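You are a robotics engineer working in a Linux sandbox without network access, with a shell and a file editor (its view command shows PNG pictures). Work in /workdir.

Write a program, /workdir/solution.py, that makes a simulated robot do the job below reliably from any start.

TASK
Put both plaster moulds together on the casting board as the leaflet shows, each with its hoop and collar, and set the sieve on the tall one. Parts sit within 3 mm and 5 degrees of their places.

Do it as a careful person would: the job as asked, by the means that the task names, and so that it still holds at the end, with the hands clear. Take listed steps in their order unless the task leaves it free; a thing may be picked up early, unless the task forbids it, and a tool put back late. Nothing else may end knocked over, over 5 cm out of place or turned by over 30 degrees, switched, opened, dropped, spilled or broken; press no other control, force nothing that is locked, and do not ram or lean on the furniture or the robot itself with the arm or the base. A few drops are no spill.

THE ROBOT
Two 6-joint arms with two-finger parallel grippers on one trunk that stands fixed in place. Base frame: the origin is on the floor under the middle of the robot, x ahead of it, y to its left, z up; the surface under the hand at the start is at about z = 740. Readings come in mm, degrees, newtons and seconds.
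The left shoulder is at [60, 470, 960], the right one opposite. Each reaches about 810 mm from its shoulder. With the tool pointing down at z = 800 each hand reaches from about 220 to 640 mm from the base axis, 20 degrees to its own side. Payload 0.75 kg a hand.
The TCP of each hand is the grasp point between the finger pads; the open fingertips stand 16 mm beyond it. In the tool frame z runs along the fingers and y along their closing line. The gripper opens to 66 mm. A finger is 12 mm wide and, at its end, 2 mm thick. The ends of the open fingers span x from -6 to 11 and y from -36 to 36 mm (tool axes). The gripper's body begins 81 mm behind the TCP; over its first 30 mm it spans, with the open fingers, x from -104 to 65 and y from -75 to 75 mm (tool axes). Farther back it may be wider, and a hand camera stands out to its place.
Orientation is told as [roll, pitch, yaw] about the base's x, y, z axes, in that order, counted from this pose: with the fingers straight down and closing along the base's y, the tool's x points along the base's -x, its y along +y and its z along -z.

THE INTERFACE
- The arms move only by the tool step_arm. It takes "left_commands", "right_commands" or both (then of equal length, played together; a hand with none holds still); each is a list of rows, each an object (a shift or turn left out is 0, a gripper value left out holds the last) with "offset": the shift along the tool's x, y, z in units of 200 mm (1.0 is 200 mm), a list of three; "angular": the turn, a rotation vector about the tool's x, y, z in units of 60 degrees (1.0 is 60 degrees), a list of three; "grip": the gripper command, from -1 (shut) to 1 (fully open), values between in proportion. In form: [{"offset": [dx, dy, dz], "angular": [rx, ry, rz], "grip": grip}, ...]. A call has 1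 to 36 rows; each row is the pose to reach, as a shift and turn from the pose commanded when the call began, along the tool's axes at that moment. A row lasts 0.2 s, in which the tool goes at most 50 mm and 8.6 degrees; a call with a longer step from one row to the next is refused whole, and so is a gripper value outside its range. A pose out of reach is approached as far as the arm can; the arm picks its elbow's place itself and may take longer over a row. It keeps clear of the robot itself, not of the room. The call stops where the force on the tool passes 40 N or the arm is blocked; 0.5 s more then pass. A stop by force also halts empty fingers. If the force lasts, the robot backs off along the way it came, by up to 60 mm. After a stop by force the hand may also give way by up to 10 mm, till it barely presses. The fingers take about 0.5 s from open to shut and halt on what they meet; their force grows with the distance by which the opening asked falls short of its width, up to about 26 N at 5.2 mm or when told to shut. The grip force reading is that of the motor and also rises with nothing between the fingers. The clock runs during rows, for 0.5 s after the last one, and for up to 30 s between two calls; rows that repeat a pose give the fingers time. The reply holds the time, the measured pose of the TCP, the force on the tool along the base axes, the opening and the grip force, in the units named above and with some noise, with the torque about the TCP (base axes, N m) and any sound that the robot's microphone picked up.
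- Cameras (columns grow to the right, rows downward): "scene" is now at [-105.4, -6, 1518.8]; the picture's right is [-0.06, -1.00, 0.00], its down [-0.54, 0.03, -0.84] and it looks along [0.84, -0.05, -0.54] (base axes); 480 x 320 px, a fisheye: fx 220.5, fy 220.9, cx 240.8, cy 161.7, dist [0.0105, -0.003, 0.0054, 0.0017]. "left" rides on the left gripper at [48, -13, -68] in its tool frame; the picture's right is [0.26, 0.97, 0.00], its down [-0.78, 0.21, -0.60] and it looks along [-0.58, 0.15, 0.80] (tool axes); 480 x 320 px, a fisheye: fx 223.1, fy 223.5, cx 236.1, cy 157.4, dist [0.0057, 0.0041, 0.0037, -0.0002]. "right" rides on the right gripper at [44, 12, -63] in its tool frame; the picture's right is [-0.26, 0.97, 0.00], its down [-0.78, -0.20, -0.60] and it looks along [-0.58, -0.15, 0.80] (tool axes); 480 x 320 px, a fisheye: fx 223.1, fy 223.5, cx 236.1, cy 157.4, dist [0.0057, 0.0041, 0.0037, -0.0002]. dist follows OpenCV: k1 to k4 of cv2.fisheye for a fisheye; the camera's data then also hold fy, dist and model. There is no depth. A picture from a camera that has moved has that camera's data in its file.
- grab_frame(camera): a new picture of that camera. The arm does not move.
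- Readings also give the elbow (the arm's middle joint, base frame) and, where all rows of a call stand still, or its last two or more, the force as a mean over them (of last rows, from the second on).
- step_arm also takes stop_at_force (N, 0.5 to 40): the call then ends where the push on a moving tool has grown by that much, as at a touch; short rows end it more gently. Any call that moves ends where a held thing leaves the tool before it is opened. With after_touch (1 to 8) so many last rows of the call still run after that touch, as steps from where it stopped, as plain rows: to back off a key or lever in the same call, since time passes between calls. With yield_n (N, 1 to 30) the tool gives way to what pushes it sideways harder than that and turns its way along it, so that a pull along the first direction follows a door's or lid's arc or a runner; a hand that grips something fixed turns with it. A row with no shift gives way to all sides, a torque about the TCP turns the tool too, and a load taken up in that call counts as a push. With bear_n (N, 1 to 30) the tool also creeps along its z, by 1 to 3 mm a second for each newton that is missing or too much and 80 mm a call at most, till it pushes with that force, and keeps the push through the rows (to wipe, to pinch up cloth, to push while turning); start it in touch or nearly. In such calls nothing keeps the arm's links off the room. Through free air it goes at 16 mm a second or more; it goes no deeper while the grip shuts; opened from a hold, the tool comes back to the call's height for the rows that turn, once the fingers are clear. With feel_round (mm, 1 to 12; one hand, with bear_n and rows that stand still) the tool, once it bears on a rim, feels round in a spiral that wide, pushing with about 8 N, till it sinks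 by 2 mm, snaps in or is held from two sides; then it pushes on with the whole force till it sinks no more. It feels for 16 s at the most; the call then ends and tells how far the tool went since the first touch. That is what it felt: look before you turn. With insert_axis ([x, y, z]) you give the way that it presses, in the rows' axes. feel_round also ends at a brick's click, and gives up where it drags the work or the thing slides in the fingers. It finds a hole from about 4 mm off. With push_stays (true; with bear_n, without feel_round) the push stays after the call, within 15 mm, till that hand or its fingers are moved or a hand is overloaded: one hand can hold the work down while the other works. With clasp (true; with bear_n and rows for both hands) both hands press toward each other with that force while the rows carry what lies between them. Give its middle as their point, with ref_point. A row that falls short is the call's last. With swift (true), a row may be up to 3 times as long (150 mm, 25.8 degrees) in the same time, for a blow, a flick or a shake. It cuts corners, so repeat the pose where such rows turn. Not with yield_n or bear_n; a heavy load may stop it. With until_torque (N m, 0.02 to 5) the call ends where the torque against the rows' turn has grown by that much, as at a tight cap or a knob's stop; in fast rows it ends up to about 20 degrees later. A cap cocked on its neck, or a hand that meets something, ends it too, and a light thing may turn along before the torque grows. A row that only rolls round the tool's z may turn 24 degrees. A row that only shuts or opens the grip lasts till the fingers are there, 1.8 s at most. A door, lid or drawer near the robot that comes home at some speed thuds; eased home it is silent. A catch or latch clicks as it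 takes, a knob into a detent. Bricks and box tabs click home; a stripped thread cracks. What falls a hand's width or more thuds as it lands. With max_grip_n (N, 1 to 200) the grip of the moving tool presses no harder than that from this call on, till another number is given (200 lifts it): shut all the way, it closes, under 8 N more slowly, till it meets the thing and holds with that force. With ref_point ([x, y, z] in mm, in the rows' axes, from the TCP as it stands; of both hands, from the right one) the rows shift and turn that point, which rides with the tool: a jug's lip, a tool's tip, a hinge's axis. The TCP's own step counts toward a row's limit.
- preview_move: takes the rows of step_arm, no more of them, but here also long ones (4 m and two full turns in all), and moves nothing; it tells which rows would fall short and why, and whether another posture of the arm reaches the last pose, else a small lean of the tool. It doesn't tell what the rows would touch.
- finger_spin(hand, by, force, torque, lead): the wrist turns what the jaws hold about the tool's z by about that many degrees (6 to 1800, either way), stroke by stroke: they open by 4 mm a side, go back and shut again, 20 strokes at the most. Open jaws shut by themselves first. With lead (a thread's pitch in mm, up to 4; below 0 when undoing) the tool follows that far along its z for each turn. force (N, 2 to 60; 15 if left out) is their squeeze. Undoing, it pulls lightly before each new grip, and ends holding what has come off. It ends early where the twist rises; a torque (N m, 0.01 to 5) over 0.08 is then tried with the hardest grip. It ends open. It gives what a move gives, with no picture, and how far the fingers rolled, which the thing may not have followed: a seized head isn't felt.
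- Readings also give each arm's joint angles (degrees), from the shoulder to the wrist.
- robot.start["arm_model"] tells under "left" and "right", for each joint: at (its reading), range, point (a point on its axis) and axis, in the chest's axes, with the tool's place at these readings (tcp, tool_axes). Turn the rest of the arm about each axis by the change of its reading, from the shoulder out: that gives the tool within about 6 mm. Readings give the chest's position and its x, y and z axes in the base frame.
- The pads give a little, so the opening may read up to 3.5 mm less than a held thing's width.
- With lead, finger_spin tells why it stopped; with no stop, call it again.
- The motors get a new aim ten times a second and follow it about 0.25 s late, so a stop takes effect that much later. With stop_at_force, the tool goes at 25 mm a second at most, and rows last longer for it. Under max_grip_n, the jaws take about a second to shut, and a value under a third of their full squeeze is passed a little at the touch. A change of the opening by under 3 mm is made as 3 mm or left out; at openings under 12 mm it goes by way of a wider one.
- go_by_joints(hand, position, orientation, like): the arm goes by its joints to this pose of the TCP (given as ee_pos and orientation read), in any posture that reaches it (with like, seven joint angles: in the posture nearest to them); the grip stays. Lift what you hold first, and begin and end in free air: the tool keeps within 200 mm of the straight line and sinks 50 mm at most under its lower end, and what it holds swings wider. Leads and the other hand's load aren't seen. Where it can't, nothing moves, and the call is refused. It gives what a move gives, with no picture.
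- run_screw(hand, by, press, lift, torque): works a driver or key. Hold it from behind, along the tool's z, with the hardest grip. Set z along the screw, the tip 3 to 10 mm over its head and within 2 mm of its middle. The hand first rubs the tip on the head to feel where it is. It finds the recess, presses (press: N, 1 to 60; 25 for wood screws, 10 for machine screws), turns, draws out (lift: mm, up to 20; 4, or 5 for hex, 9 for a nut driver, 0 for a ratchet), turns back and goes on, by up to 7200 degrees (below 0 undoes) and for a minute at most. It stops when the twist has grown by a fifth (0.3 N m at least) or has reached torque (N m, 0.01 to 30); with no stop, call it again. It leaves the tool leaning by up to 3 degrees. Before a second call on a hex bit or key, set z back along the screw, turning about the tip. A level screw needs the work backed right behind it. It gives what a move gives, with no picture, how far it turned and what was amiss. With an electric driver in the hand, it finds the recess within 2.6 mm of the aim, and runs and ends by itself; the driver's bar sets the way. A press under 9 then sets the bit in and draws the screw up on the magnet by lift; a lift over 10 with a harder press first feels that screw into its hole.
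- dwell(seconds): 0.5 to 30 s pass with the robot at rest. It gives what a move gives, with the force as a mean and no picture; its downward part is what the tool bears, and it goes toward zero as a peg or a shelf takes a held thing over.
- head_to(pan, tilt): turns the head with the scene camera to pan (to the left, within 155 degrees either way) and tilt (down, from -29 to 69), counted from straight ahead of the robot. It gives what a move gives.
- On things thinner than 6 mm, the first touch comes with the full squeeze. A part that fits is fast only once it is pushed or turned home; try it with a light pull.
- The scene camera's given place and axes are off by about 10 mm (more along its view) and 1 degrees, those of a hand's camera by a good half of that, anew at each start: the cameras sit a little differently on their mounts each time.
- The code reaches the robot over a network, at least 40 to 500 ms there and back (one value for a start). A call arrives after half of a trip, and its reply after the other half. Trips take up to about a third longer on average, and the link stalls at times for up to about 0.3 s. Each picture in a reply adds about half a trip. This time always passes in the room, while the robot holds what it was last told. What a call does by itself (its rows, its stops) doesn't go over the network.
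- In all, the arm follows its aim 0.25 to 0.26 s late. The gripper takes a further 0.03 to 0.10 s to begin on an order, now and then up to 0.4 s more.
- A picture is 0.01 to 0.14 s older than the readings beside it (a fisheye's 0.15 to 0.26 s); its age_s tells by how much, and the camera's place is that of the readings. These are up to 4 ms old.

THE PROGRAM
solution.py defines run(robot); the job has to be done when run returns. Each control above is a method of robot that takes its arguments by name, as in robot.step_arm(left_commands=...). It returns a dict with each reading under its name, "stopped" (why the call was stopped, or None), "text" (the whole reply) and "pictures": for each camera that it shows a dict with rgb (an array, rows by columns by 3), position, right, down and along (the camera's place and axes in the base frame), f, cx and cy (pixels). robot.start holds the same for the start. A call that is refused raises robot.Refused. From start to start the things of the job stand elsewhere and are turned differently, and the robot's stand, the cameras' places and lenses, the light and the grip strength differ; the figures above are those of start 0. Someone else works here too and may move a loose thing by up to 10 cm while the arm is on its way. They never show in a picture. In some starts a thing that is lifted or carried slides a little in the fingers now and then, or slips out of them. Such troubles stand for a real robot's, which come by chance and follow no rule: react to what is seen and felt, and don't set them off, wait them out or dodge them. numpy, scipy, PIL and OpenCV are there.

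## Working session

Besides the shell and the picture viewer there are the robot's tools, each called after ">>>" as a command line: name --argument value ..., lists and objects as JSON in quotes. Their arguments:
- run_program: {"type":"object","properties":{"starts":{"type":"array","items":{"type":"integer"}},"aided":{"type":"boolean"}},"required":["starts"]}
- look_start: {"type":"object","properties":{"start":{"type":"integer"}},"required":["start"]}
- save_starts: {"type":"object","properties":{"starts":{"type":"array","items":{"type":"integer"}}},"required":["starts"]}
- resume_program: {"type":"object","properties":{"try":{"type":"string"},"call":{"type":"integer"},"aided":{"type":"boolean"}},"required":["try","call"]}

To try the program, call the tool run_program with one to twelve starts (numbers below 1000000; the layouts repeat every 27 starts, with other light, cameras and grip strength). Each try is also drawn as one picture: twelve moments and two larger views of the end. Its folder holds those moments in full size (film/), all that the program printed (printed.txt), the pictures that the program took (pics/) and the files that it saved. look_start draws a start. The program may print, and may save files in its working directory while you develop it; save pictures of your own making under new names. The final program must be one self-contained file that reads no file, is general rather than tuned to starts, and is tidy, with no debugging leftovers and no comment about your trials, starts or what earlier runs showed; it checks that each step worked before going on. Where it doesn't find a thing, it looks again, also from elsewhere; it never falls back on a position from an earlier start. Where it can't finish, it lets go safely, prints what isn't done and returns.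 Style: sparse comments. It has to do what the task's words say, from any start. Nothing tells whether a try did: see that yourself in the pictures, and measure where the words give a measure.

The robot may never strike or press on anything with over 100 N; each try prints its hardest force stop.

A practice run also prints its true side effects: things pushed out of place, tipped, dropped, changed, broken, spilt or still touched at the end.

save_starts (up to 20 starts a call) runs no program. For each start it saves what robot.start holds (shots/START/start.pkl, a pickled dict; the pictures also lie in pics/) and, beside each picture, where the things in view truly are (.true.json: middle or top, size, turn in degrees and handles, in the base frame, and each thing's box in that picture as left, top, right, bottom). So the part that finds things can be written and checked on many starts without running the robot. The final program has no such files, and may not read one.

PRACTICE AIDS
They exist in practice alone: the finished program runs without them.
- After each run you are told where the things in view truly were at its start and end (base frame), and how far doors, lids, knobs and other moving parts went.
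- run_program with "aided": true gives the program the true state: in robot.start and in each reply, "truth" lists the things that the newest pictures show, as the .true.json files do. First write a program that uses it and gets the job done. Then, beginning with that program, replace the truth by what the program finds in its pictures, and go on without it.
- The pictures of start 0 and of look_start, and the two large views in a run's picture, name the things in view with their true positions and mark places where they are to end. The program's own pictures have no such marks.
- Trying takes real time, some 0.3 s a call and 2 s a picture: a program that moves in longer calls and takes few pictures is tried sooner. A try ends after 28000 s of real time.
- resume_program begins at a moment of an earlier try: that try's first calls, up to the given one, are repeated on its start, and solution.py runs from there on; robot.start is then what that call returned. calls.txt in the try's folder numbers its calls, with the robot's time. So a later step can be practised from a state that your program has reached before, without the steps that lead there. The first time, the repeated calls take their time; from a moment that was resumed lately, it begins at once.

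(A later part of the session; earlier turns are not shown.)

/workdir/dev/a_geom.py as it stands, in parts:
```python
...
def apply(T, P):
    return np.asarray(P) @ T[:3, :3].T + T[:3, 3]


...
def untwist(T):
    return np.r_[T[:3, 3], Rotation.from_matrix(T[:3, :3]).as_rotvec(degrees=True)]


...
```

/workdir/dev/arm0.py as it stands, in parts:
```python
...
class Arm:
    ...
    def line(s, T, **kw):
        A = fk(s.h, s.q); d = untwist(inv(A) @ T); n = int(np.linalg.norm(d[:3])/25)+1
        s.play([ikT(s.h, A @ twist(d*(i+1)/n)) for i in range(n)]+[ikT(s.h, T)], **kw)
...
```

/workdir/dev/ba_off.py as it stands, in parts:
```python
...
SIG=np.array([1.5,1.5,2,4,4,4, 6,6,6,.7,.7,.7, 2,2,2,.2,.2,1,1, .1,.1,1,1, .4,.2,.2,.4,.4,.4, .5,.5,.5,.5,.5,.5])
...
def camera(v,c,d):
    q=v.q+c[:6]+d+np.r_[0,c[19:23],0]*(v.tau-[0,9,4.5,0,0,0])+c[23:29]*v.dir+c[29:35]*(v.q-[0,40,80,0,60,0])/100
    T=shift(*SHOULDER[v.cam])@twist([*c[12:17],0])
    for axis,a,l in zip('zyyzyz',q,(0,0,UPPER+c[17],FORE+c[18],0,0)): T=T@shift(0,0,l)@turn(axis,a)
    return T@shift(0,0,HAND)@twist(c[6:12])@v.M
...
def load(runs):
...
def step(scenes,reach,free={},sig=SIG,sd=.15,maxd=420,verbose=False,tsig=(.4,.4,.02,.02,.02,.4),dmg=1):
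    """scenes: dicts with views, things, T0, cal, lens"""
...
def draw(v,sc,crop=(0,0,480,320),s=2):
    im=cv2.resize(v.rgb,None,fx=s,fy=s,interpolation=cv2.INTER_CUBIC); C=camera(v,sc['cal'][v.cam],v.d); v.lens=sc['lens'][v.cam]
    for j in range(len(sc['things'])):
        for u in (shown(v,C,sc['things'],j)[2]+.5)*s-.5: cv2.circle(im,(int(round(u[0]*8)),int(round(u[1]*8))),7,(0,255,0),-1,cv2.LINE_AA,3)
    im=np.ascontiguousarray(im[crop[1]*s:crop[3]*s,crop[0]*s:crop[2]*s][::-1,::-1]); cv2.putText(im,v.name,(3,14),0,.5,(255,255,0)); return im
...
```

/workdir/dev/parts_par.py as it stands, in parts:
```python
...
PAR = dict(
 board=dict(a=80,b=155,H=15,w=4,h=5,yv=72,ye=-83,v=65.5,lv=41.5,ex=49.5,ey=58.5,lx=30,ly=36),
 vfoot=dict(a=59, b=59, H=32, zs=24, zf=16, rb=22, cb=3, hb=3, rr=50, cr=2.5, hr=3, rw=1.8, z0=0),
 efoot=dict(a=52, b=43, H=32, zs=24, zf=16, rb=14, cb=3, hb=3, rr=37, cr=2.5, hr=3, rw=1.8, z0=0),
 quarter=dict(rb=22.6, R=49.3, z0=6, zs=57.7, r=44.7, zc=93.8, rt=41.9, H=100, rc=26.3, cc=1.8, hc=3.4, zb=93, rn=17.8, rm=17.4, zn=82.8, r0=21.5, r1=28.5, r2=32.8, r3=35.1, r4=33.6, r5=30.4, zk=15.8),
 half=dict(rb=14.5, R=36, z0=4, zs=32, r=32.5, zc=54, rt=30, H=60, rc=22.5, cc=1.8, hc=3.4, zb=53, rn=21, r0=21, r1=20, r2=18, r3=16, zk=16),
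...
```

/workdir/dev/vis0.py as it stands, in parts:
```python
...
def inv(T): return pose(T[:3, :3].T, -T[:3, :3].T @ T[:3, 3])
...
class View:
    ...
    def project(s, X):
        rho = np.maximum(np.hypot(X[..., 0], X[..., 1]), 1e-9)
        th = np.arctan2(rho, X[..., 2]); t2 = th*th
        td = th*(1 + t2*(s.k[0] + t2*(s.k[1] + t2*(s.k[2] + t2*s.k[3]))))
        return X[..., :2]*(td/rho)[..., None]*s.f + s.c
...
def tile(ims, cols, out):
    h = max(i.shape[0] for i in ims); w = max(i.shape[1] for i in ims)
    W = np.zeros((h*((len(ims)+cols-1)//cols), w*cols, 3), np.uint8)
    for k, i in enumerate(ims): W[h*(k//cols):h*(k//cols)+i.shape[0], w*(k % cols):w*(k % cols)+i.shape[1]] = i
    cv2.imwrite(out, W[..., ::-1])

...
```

View /workdir/tmp/a.png

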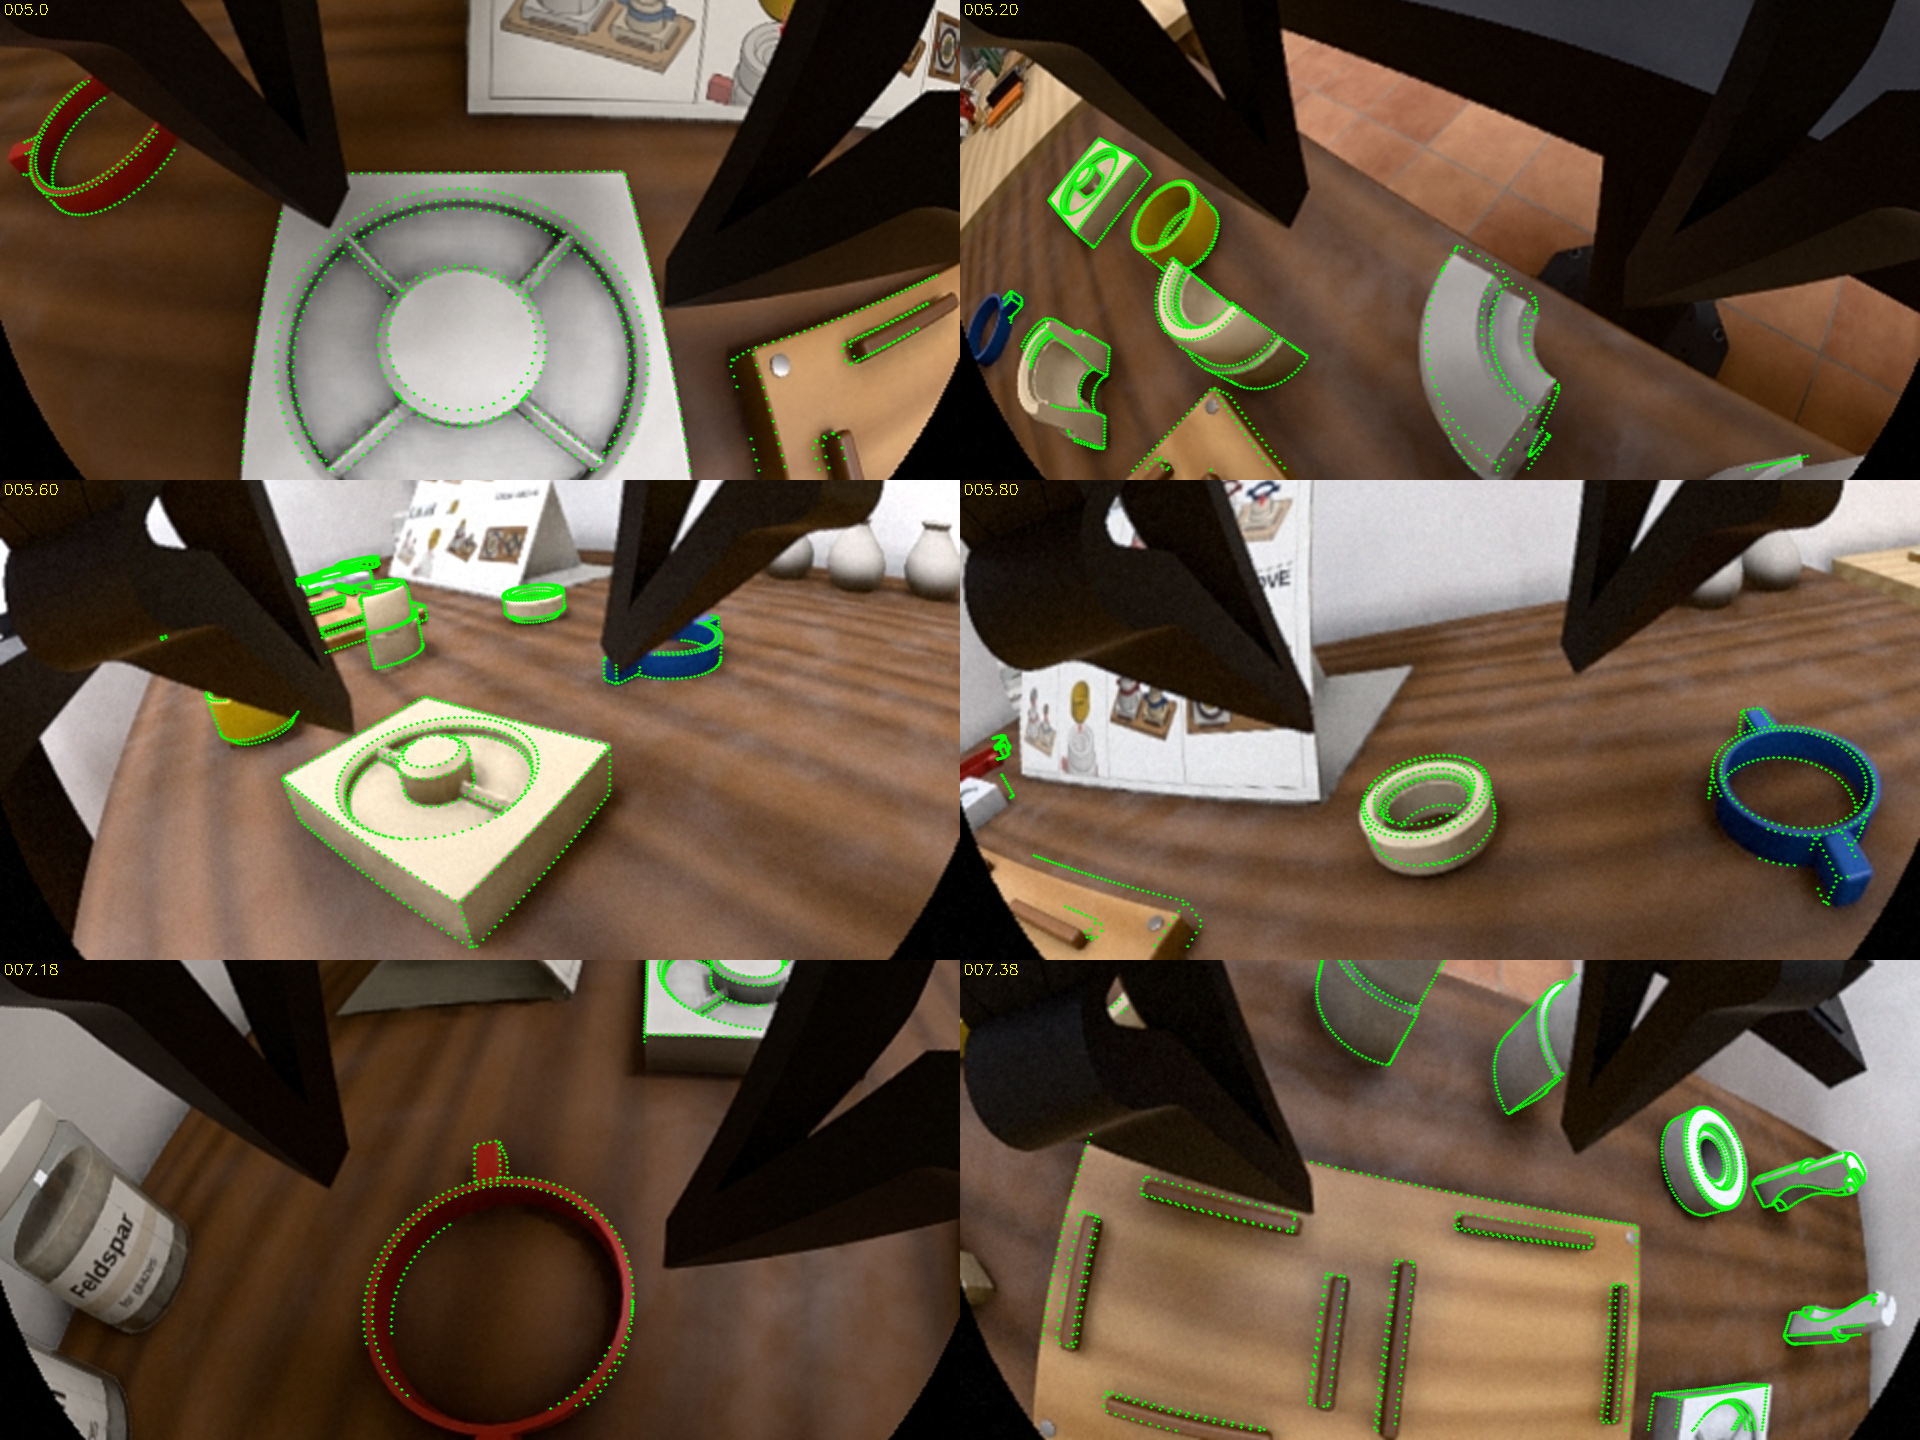

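```bash
cd /workdir/dev; cat > t5.py <<'E'
from ba_off import *
sc=pickle.load(open('../tmp/sc0.pkl','rb'))
s=SIG.copy(); s[6:9]=12
free={'board':list(PAR['board'])}
for r in (8,7,6,5,4,4,3): step([sc],r,free=free,sig=s,sd=.25,verbose=r==3)
print([ (k,untwist(W)) for k,W in sc['things'] if k=='board'])
free={k:list(PAR[k]) for k in PAR}
for r in (4,3,3,3,2,2): step([sc],r,free=free,sig=s,sd=.2)
step([sc],2,free=free,sig=s,sd=.2,verbose=True)
json.dump(PAR,open('par2.json','w'))
pickle.dump(sc,open('../tmp/sc0b.pkl','wb'))
print([ (k,untwist(inv(T0)@W)[[0,1,5]]) for (k,W),T0 in zip(sc['things'],sc['T0'])])
tile([draw(v,sc,(0,0,480,240),2) for v in sc['views'] if v.tag.startswith('board')][::4][:6],2,'../tmp/a.png')
E
time python3 t5.py
```

```text
reach 8 {'vfoot': 0.35, 'rhoop': 0.46, 'board': 0.97, 'quarter': 0.46, 'vcollar': 0.65, 'sieve': 0.97, 'half': 0.99, 'efoot': 1.19, 'bhoop': 0.58, 'ecollar': 0.83}
reach 7 {'vfoot': 0.36, 'rhoop': 0.45, 'board': 0.86, 'quarter': 0.44, 'vcollar': 0.66, 'sieve': 0.73, 'half': 0.8, 'efoot': 1.24, 'bhoop': 0.48, 'ecollar': 0.65}
reach 6 {'vfoot': 0.33, 'rhoop': 0.42, 'board': 0.76, 'quarter': 0.37, 'vcollar': 0.6, 'sieve': 0.5, 'half': 0.7, 'efoot': 0.94, 'bhoop': 0.46, 'ecollar': 0.58}
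reach 5 {'vfoot': 0.3, 'rhoop': 0.37, 'board': 0.69, 'quarter': 0.33, 'vcollar': 0.56, 'sieve': 0.44, 'half': 0.58, 'efoot': 0.52, 'bhoop': 0.41, 'ecollar': 0.49}
reach 4 {'vfoot': 0.28, 'rhoop': 0.32, 'board': 0.63, 'quarter': 0.3, 'vcollar': 0.52, 'sieve': 0.3, 'half': 0.52, 'efoot': 0.38, 'bhoop': 0.35, 'ecollar': 0.42}
reach 4 {'vfoot': 0.27, 'rhoop': 0.31, 'board': 0.6, 'quarter': 0.28, 'vcollar': 0.49, 'sieve': 0.27, 'half': 0.51, 'efoot': 0.26, 'bhoop': 0.33, 'ecollar': 0.39}
left off0=0.79(0.07) off1=-0.15(0.12) off2=-0.05(0.13) off3=-2.26(0.09) off4=-2.12(0.10) off5=4.45(0.69) mx=-7.66(0.27) my=4.77(0.25) mz=7.08(0.51) mrx=0.36(0.05) mry=-0.05(0.05) mrz=0.14(0.69) bx=-7.39(0.55) by=0.96(0.44) bz=-1.11(0.98) brx=0.02(0.07) bry=0.05(0.07) L1=-0.79(0.65) L2=-0.65(0.58) sag1=0.01(0.04) sag2=-0.01(0.08) sag3=-0.04(0.52) sag4=-0.09(0.32) pl0=0.02(0.05) pl1=0.01(0.04) pl2=0.03(0.05) pl3=0.06(0.08) pl4=-0.00(0.06) pl5=0.07(0.07) g0=0.13(0.17) g1=0.06(0.45) g2=0.18(0.25) g3=-0.15(0.37) g4=0.02(0.32) g5=-0.12(0.09) f=0.06(0.04) cx=-0.26(0.22) cy=-0.22(0.15) bias=0.05(0.01)
   d mad [0.07 0.06 0.08 0.07 0.14 0.09]
right off0=-1.12(0.10) off1=-0.30(0.16) off2=-0.27(0.12) off3=3.41(0.10) off4=-1.68(0.10) off5=3.70(0.69) mx=14.71(0.26) my=2.70(0.27) mz=-14.86(0.56) mrx=0.54(0.06) mry=0.15(0.05) mrz=0.11(0.69) bx=-6.83(0.66) by=-2.47(0.58) bz=-0.16(1.06) brx=-0.11(0.08) bry=0.22(0.10) L1=-0.78(0.70) L2=-1.50(0.63) sag1=0.04(0.04) sag2=-0.08(0.08) sag3=-0.21(0.48) sag4=0.45(0.29) pl0=0.01(0.05) pl1=0.02(0.04) pl2=-0.03(0.06) pl3=-0.06(0.08) pl4=0.04(0.06) pl5=-0.13(0.08) g0=0.27(0.23) g1=0.10(0.45) g2=0.47(0.29) g3=-0.01(0.37) g4=0.30(0.31) g5=0.07(0.10) f=-0.07(0.04) cx=-0.95(0.25) cy=-0.75(0.15) bias=-0.07(0.01)
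   d mad [0.06 0.08 0.11 0.11 0.13 0.1 ]
board a=79.84 b=155.11 H=15.29 w=4.12 h=4.57 yv=70.89 ye=-80.92 v=64.45 lv=41.33 ex=48.77 ey=57.76 lx=30.07 ly=36.40
reach 3 {'vfoot': 0.26, 'rhoop': 0.26, 'board': 0.59, 'quarter': 0.26, 'vcollar': 0.44, 'sieve': 0.26, 'half': 0.46, 'efoot': 0.25, 'bhoop': 0.31, 'ecollar': 0.34}
[('board', array([474.95,  50.41, 740.01,   0.05,  -0.02,   0.05]))]
reach 4 {'vfoot': 0.26, 'rhoop': 0.28, 'board': 0.59, 'quarter': 0.26, 'vcollar': 0.46, 'sieve': 0.23, 'half': 0.49, 'efoot': 0.24, 'bhoop': 0.3, 'ecollar': 0.35}
reach 3 {'vfoot': 0.19, 'rhoop': 0.15, 'board': 0.57, 'quarter': 0.22, 'vcollar': 0.32, 'sieve': 0.19, 'half': 0.37, 'efoot': 0.18, 'bhoop': 0.18, 'ecollar': 0.25}
reach 3 {'vfoot': 0.17, 'rhoop': 0.15, 'board': 0.55, 'quarter': 0.21, 'vcollar': 0.25, 'sieve': 0.17, 'half': 0.31, 'efoot': 0.15, 'bhoop': 0.18, 'ecollar': 0.23}
reach 3 {'vfoot': 0.17, 'rhoop': 0.14, 'board': 0.56, 'quarter': 0.2, 'vcollar': 0.2, 'sieve': 0.15, 'half': 0.26, 'efoot': 0.15, 'bhoop': 0.17, 'ecollar': 0.22}
reach 2 {'vfoot': 0.17, 'rhoop': 0.14, 'board': 0.51, 'quarter': 0.19, 'vcollar': 0.16, 'sieve': 0.15, 'half': 0.21, 'efoot': 0.15, 'bhoop': 0.16, 'ecollar': 0.2}
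reach 2 {'vfoot': 0.16, 'rhoop': 0.12, 'board': 0.47, 'quarter': 0.17, 'vcollar': 0.14, 'sieve': 0.14, 'half': 0.19, 'efoot': 0.15, 'bhoop': 0.16, 'ecollar': 0.19}
left off0=0.75(0.06) off1=0.01(0.10) off2=-0.23(0.11) off3=-2.24(0.07) off4=-2.08(0.08) off5=4.45(0.69) mx=-7.76(0.22) my=4.70(0.20) mz=7.59(0.41) mrx=0.39(0.04) mry=-0.09(0.04) mrz=0.14(0.69) bx=-6.99(0.49) by=0.79(0.39) bz=-0.92(0.90) brx=-0.04(0.06) bry=0.07(0.06) L1=-1.10(0.60) L2=-1.43(0.53) sag1=0.02(0.04) sag2=0.00(0.07) sag3=-0.05(0.47) sag4=-0.08(0.27) pl0=0.03(0.04) pl1=0.00(0.04) pl2=0.00(0.04) pl3=0.05(0.06) pl4=-0.01(0.05) pl5=0.03(0.06) g0=0.12(0.14) g1=0.12(0.43) g2=0.36(0.23) g3=-0.16(0.34) g4=-0.01(0.28) g5=-0.08(0.08) f=0.11(0.03) cx=-0.61(0.15) cy=-0.03(0.11) bias=-0.09(0.01)
   d mad [0.07 0.06 0.08 0.06 0.09 0.07]
right off0=-1.04(0.08) off1=0.27(0.13) off2=-0.45(0.10) off3=3.36(0.08) off4=-1.78(0.08) off5=3.73(0.69) mx=14.38(0.21) my=2.67(0.23) mz=-15.32(0.45) mrx=0.52(0.04) mry=-0.01(0.04) mrz=0.11(0.69) bx=-7.40(0.59) by=-2.48(0.52) bz=0.38(0.98) brx=0.12(0.07) bry=0.04(0.08) L1=-0.98(0.66) L2=-1.54(0.58) sag1=0.01(0.04) sag2=-0.04(0.08) sag3=0.01(0.42) sag4=0.35(0.24) pl0=-0.00(0.04) pl1=0.01(0.03) pl2=0.00(0.05) pl3=-0.02(0.06) pl4=0.03(0.05) pl5=-0.05(0.07) g0=0.04(0.20) g1=0.17(0.44) g2=0.35(0.27) g3=-0.02(0.33) g4=0.50(0.27) g5=0.02(0.08) f=0.05(0.03) cx=-0.70(0.17) cy=-0.29(0.11) bias=-0.16(0.01)
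   d mad [0.03 0.05 0.09 0.09 0.09 0.09]
board a=79.63 b=154.74 H=15.01 w=4.31 h=4.08 yv=70.84 ye=-80.64 v=64.45 lv=41.39 ex=48.68 ey=57.44 lx=30.15 ly=36.33
vfoot a=58.88 b=58.86 H=31.60 zs=23.16 zf=15.24 rb=21.88 cb=2.95 hb=3.04 rr=50.08 cr=2.46 hr=3.03 rw=2.00 z0=0.49
efoot a=51.83 b=42.84 H=32.00(0.12) zs=23.56 zf=15.71 rb=13.92 cb=2.90 hb=3.02 rr=37.04 cr=2.38 hr=2.95 rw=1.37 z0=0.69
quarter rb=22.44 R=48.77 z0=6.83 zs=57.76 r=44.31 zc=93.57(0.20) rt=41.31 H=99.83 rc=25.48 cc=2.16 hc=2.99 zb=92.84 rn=17.63 rm=14.70 zn=84.71 r0=21.32 r1=28.27(0.13) r2=32.58(0.13) r3=34.63(0.14) r4=33.06(0.15) r5=29.77(0.19) zk=16.15
half rb=14.52 R=35.91 z0=6.60 zs=29.67 r=32.48 zc=52.80(0.25) rt=29.48 H=59.71 rc=21.64 cc=2.19 hc=2.98 zb=52.81 rn=21.42 r0=19.08(0.17) r1=18.42(0.17) r2=14.18(0.21) r3=11.31(0.25) zk=18.16(0.16)
rhoop ri=45.04 ro=48.12 H=15.52 w=5.57 L=68.84(0.13) z0=0.26(0.28) z1=14.70
bhoop ri=33.00 ro=36.16 H=15.71 w=5.58 L=56.56 z0=0.20(0.12) z1=15.00
vcollar ri=15.97 rs=25.61(0.67) zs=6.29 R=40.38 H=27.77 hR=-0.07 cR=-0.03 rc=25.45 cc=0.08 hc=4.85 zb=22.87 rj=17.79
ecollar ri=17.27 rs=20.89(0.15) zs=6.02 R=28.39 H=23.74 hR=2.17 cR=1.71 rc=20.57 cc=1.73 hc=3.18 zb=16.77 rj=19.04
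sieve rs=22.67(0.17) zs=6.18 R=29.01 H=33.79 ri=25.83 zb=8.47 rm=20.64 zm=7.00(0.70)
reach 2 {'vfoot': 0.16, 'rhoop': 0.11, 'board': 0.47, 'quarter': 0.16, 'vcollar': 0.13, 'sieve': 0.13, 'half': 0.18, 'efoot': 0.15, 'bhoop': 0.16, 'ecollar': 0.18}
[('vfoot', array([-0.07,  0.85,  0.37])), ('quarter', array([ 3.07, -0.25, -0.08])), ('quarter', array([ 2.45,  0.26, -0.26])), ('quarter', array([2.76, 0.31, 0.08])), ('quarter', array([ 1.87,  0.44, -0.43])), ('rhoop', array([ 0.23, -0.28, -0.44])), ('vcollar', array([-0.28, -0.1 , -0.  ])), ('sieve', array([-0.48,  0.51, -0.  ])), ('efoot', array([ 0.2 ,  0.05, -0.4 ])), ('half', array([-0.02, -0.  , -0.51])), ('half', array([-0.49,  0.52, -0.43])), ('bhoop', array([-0.83, -0.23, -0.37])), ('ecollar', array([-0.59,  0.01, -0.  ])), ('board', array([-2.06, -0.75,  0.02]))]
real	0m43.498s
user	1m23.308s
sys	0m0.745s
```

```bash
cd /workdir/dev; cat > t6.py <<'E'
from ba_off import *
sc=pickle.load(open('../tmp/sc0b.pkl','rb'))
W=sc['things'][-1][1]; p=PAR['board']
c=[]
cle=[(s*p['v'],p['yv']+e*p['lv'],17) for s in(-1,1) for e in (-1,1)]+[(e*p['lv'],p['yv']+s*p['v'],17) for s in(-1,1) for e in (-1,1)]+[(s*80,e*155,10) for s in(-1,1) for e in (-1,1)]
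for v in sc['views']:
    C=camera(v,sc['cal'][v.cam],v.d)
    for P in cle:
        X=apply(inv(C)@W,P); u=v.project(X)
        if (u>40).all() and (u<[440,280]).all() and not v.mask[int(u[1])-15:int(u[1])+15,int(u[0])-15:int(u[0])+15].any(): c.append((np.linalg.norm(X),v,u))
c.sort(key=lambda a:a[0]); print([round(a[0]) for a in c[:20]])
ims=[]
for d,v,u in c[:12]:
    x,y=u.astype(int); im=cv2.resize(v.rgb[y-40:y+40,x-40:x+40],None,fx=5,fy=5,interpolation=cv2.INTER_CUBIC)[::-1,::-1]; ims.append(np.clip(im*1.3,0,255).astype(np.uint8))
tile(ims,4,'../tmp/a.png')
E
python3 t6.py
```

```text
[154, 164, 164, 165, 165, 166, 166, 168, 169, 170, 170, 177, 177, 177, 180, 181, 182, 183, 189, 190]
```

View /workdir/tmp/a.png

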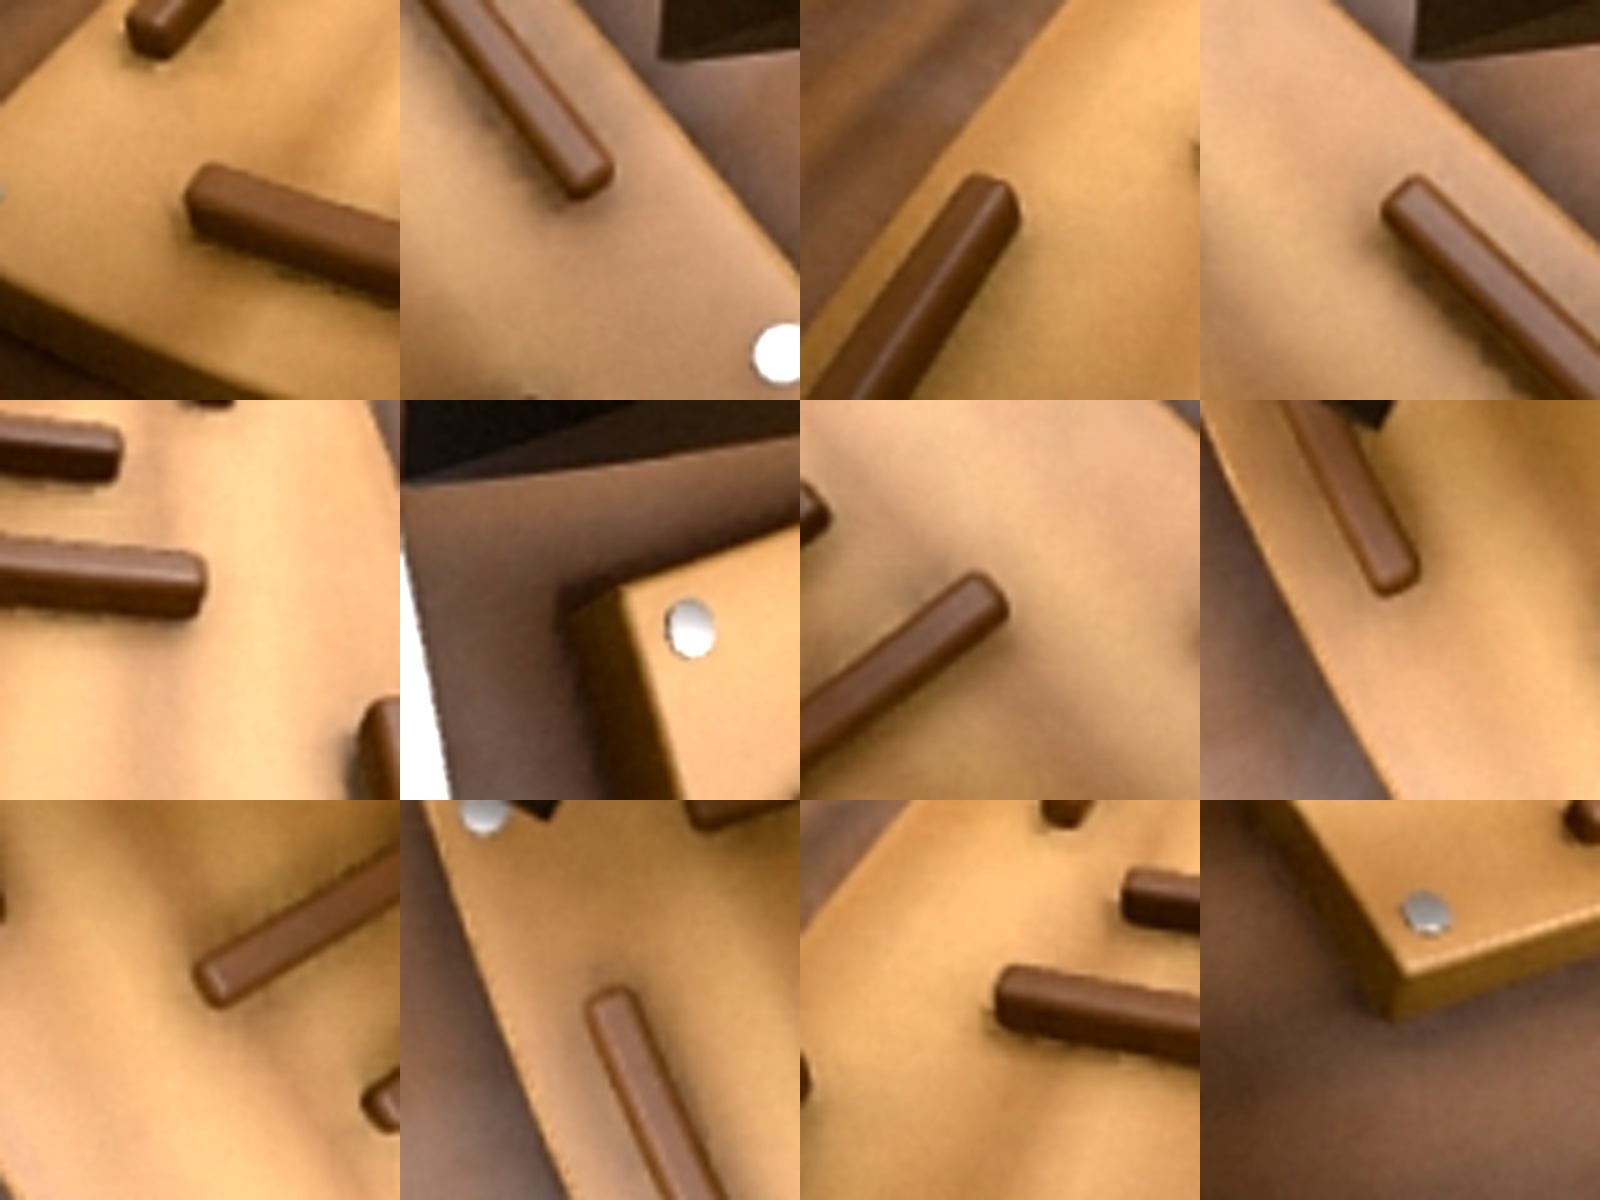

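```bash
cd /workdir/dev
cat > t7.py <<'E'
import cv2,numpy as np,pickle
from vis0 import tile
ims=[]
for i in range(27):
    s=pickle.load(open(f'../shots/{i}/start.pkl','rb')); im=s['pictures']['scene']['rgb'][135:305,70:390]
    im=cv2.resize(im,None,fx=1.5,fy=1.5,interpolation=cv2.INTER_CUBIC); cv2.putText(im,str(i),(3,16),0,.6,(255,255,0),2); ims.append(im)
tile(ims,4,'../tmp/a.png')
E
python3 t7.py
```

```text
(no output)
```

View /workdir/tmp/a.png

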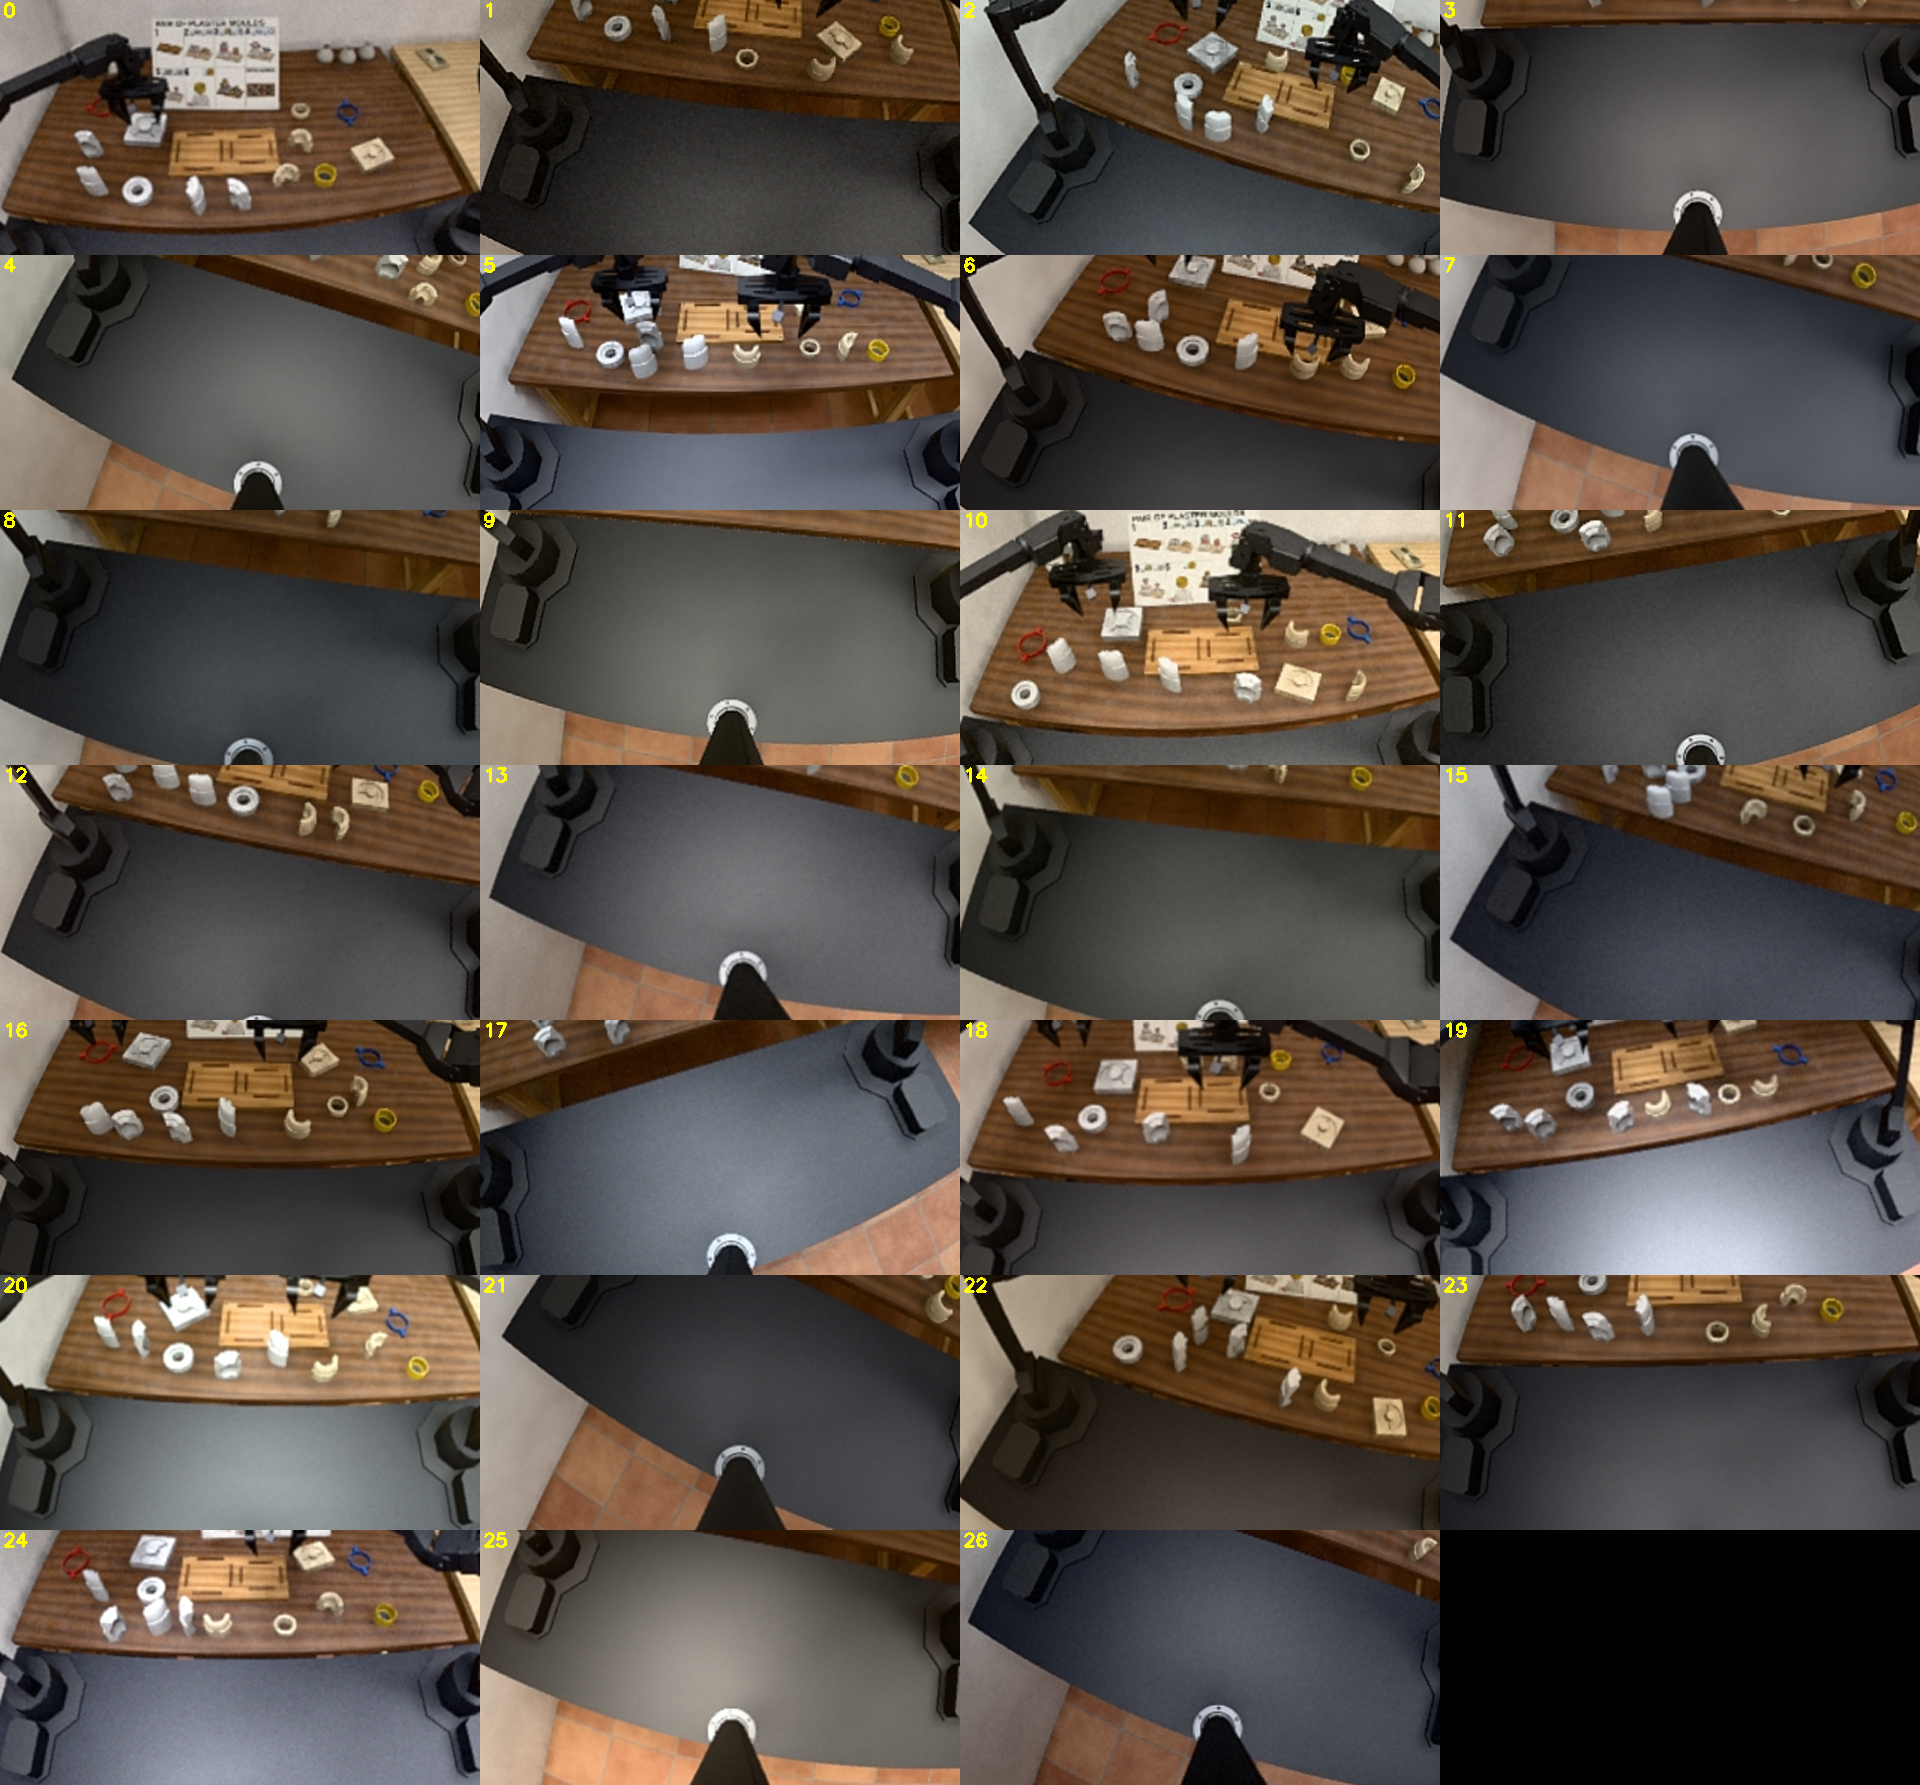

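```bash
cd /workdir/dev; cat ex3.py; python3 - <<'E'
import pickle,numpy as np
np.set_printoptions(suppress=True,linewidth=220,precision=2)
for r in ('006_start0','006_start1'):
    R=pickle.load(open(f'../runs/{r}/rec.pkl','rb')); print(len(R)); print(R[0])
D=pickle.load(open('../runs/007_start0/log.pkl','rb')); l=D['log'][1]
print({k:v for k,v in l['reply'].items() if k not in('pictures','truth')}); print({k:v for k,v in l['reply']['pictures']['left'].items() if k!='rgb'})
print({k:v for k,v in l['last'].items() if k not in('pictures','truth')})
E
```

```text
def run(robot):
    np.set_printoptions(suppress=True,linewidth=200,precision=2)
    g = Rig(robot); rec=[]
    g.move('right', [300, -450, 1000], toolR(0, 0))
    for h,p,R in (('left',[470,150,900],toolR(-38,5,30)),('left',[330,380,900],toolR(-20,0,-50))):
        r = robot.go_by_joints(hand=h, position=p, orientation=list(R2ori(R))); g.last=r
        print(r['text'][-200:] if 0 else '', r['time'], np.array(r[h+'_ee_pos'])-p)
        g.cmd[h]=(np.array(p,float),R); q0=ikT(h,pose(R,p))
        def go(q,hold=0,tag=''):
            T=fk(h,q); r=g.move(h,T[:3,3],T[:3,:3],hold=hold)
            qr=ikT(h,pose(ori2R(r[h+'_orientation']),r[h+'_ee_pos']))
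            rec.append((tag,q-q0,qr-q0,r[h+'_wrist_force'],r[h+'_moment'],r['time'],r[h+'_joint angles']))
        go(q0); go(q0,5)
        for s in list(np.arange(0,3.1,.25))+list(np.arange(2.75,-3.1,-.25))+[-2.9,-2.8,-2.7,-2.6,-2.5,-2.4,-2.3,-2.2,-2.1,-2,-1.9,-1.8,-1.7,-1.6,-1.5,-1.4,-1.3,-1.2,-1.1,-1,-.9,-.8,-.7,0,0,0,3,3,0,0,-3,-3,0,0]:
            go(q0+s*np.array([1,1,-1,1,1,1]))
    pickle.dump(rec,open('rec.pkl','wb'))
146
('', array([0., 0., 0., 0., 0., 0.]), array([ 0.09,  0.32,  0.64,  0.16,  0.42, -0.42]), [-7.9, 6.9, 0.2], [0.13, 0.18, -0.01], 4.5, [37.9, 33.4, 0.0, 73.0, -0.1, 70.0, 30.3])
146
('', array([0., 0., 0., 0., 0., 0.]), array([-0.2 ,  0.47,  0.39,  0.05,  0.69, -0.37]), [-9.1, 7.1, 0.4], [0.09, 0.18, 0.0], 5.0, [38.2, 33.6, 0.0, 72.8, 0.0, 70.3, 30.3])
{'stopped': None, 'text': 'taken', 'taken': ''}
{'position': array([437.9, 127.9, 935.8]), 'right': array([0.44, 0.9 , 0.06]), 'down': array([ 0.8 , -0.42,  0.42]), 'along': array([ 0.4 , -0.14, -0.91]), 'f': 223.1, 'cx': 236.1, 'cy': 157.4, 'fy': 223.5, 'dist': array([ 0.01,  0.  ,  0.  , -0.  ]), 'model': 'fisheye', 'age_s': 0.204}
{'stopped': None, 'text': "time: 14.4\nleft_ee_pos: [469.9, 116.1, 859.3]\nleft_orientation: [0.1, 12.3, -40.8]\nleft_wrist_force: [3.4, -2.0, 3.3]\nleft_moment: [0.19, 0.11, 0.02]\nleft_grip_width: 65.9\nleft_finger_force: 0.2\nleft_joint angles: [40.8, 57.4, 0.0, 35.9, -0.1, 99.1, 0.0]\nleft_elbow: [275.0, 283.9, 1072.1]\nright_ee_pos: [273.3, -508.0, 998.3]\nright_orientation: [0.0, 1.0, -9.8]\nright_wrist_force: [5.3, -1.3, -0.6]\nright_moment: [-0.01, -0.14, 0.0]\nright_grip_width: 65.9\nright_finger_force: 0.0\nright_joint angles: [-10.1, -25.3, 0.0, 126.5, -0.1, 79.7, -0.3]\nright_elbow: [-12.9, -457.0, 1257.0]\nleft joints allow a turn about the tool's z of: [170.0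, -170.0]\nchest position: [0.1, 0.2, 960.1]\nchest axes: [[1.0, 0.0, 0.0], [0.0, 1.0, 0.0], [0.0, 0.0, 1.0]]\nhead pan, tilt: [0.1, 50.1]", 'time': 14.4, 'left_ee_pos': [469.9, 116.1, 859.3], 'left_orientation': [0.1, 12.3, -40.8], 'left_wrist_force': [3.4, -2.0, 3.3], 'left_moment': [0.19, 0.11, 0.02], 'left_grip_width': 65.9, 'left_finger_force': 0.2, 'left_joint angles': [40.8, 57.4, 0.0, 35.9, -0.1, 99.1, 0.0], 'left_elbow': [275.0, 283.9, 1072.1], 'right_ee_pos': [273.3, -508.0, 998.3], 'right_orientation': [0.0, 1.0, -9.8], 'right_wrist_force': [5.3, -1.3, -0.6], 'right_moment': [-0.01, -0.14, 0.0], 'right_grip_width': 65.9, 'right_finger_force': 0.0, 'right_joint angles': [-10.1, -25.3, 0.0, 126.5, -0.1, 79.7, -0.3], 'right_elbow': [-12.9, -457.0, 1257.0], "left joints allow a turn about the tool's z of": [170.0, -170.0], 'chest position': [0.1, 0.2, 960.1], 'chest axes': [[1.0, 0.0, 0.0], [0.0, 1.0, 0.0], [0.0, 0.0, 1.0]], 'head pan, tilt': [0.1, 50.1]}
```

```bash
cd /workdir/dev; python3 - <<'E'
import pickle,numpy as np,cv2
np.set_printoptions(suppress=True,linewidth=250,precision=2)
for i in (0,1,5,9,27,28):
    s=pickle.load(open(f'../shots/{i}/start.pkl','rb')); print(i,s['chest position'],s['chest axes'],s['head pan, tilt'],s['left_ee_pos'],s['right_ee_pos'])
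im=np.full((4*220,6*310,3),255,np.uint8)
for a,r in enumerate(('006_start0','006_start1')):
    R=pickle.load(open(f'../runs/{r}/rec.pkl','rb'))
    for b in range(2):
        S=R[73*b:73*b+73]; c=np.array([x[1] for x in S]); q=np.array([x[2] for x in S])
        for j in range(6):
            y0=(2*a+b)*220+140; x0=j*310+5; e=q[:,j]-c[:,j]
            for g in (-1,0,1,2): cv2.line(im,(x0,y0-g*45),(x0+292,y0-g*45),(200,200,200) if g else (100,100,100))
            cv2.polylines(im,[np.c_[x0+4*np.arange(73),y0-e*45].astype(np.int32)],False,(255,0,0),1,cv2.LINE_AA)
            cv2.polylines(im,[np.c_[x0+4*np.arange(73),y0-c[:,j]*15].astype(np.int32)],False,(0,150,255),1,cv2.LINE_AA)
cv2.imwrite('../tmp/a.png',im)
E
```

```text
0 [0.1, 0.2, 960.1] [[1.0, 0.0, 0.0], [0.0, 1.0, 0.0], [0.0, 0.0, 1.0]] [-3.4, 33.0] [385.7, 221.5, 996.1] [436.0, -742.2, 955.0]
1 [0.1, -0.0, 959.9] [[1.0, 0.0, 0.0], [0.0, 1.0, 0.0], [0.0, 0.0, 1.0]] [6.2, 53.9] [349.8, 230.6, 1049.8] [285.3, -54.7, 1062.1]
5 [-0.1, 0.1, 960.0] [[1.0, 0.0, 0.0], [0.0, 1.0, 0.0], [0.0, 0.0, 1.0]] [-1.5, 43.1] [369.7, 195.7, 1000.3] [278.1, -81.3, 1045.8]
9 [0.1, 0.2, 960.0] [[1.0, 0.0, 0.0], [0.0, 1.0, 0.0], [0.0, 0.0, 1.0]] [5.8, 65.7] [395.2, 328.6, 1011.1] [353.6, -16.8, 989.1]
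27 [-0.1, 0.1, 960.1] [[1.0, 0.0, 0.0], [0.0, 1.0, 0.0], [0.0, 0.0, 1.0]] [22.0, 63.7] [349.4, 230.5, 1037.2] [389.9, -151.4, 983.3]
28 [0.1, -0.0, 960.2] [[1.0, 0.0004, 0.0], [-0.0004, 1.0, 0.0], [0.0, 0.0, 1.0]] [-2.8, 53.1] [345.9, 328.0, 1002.8] [352.5, -36.6, 994.7]
```

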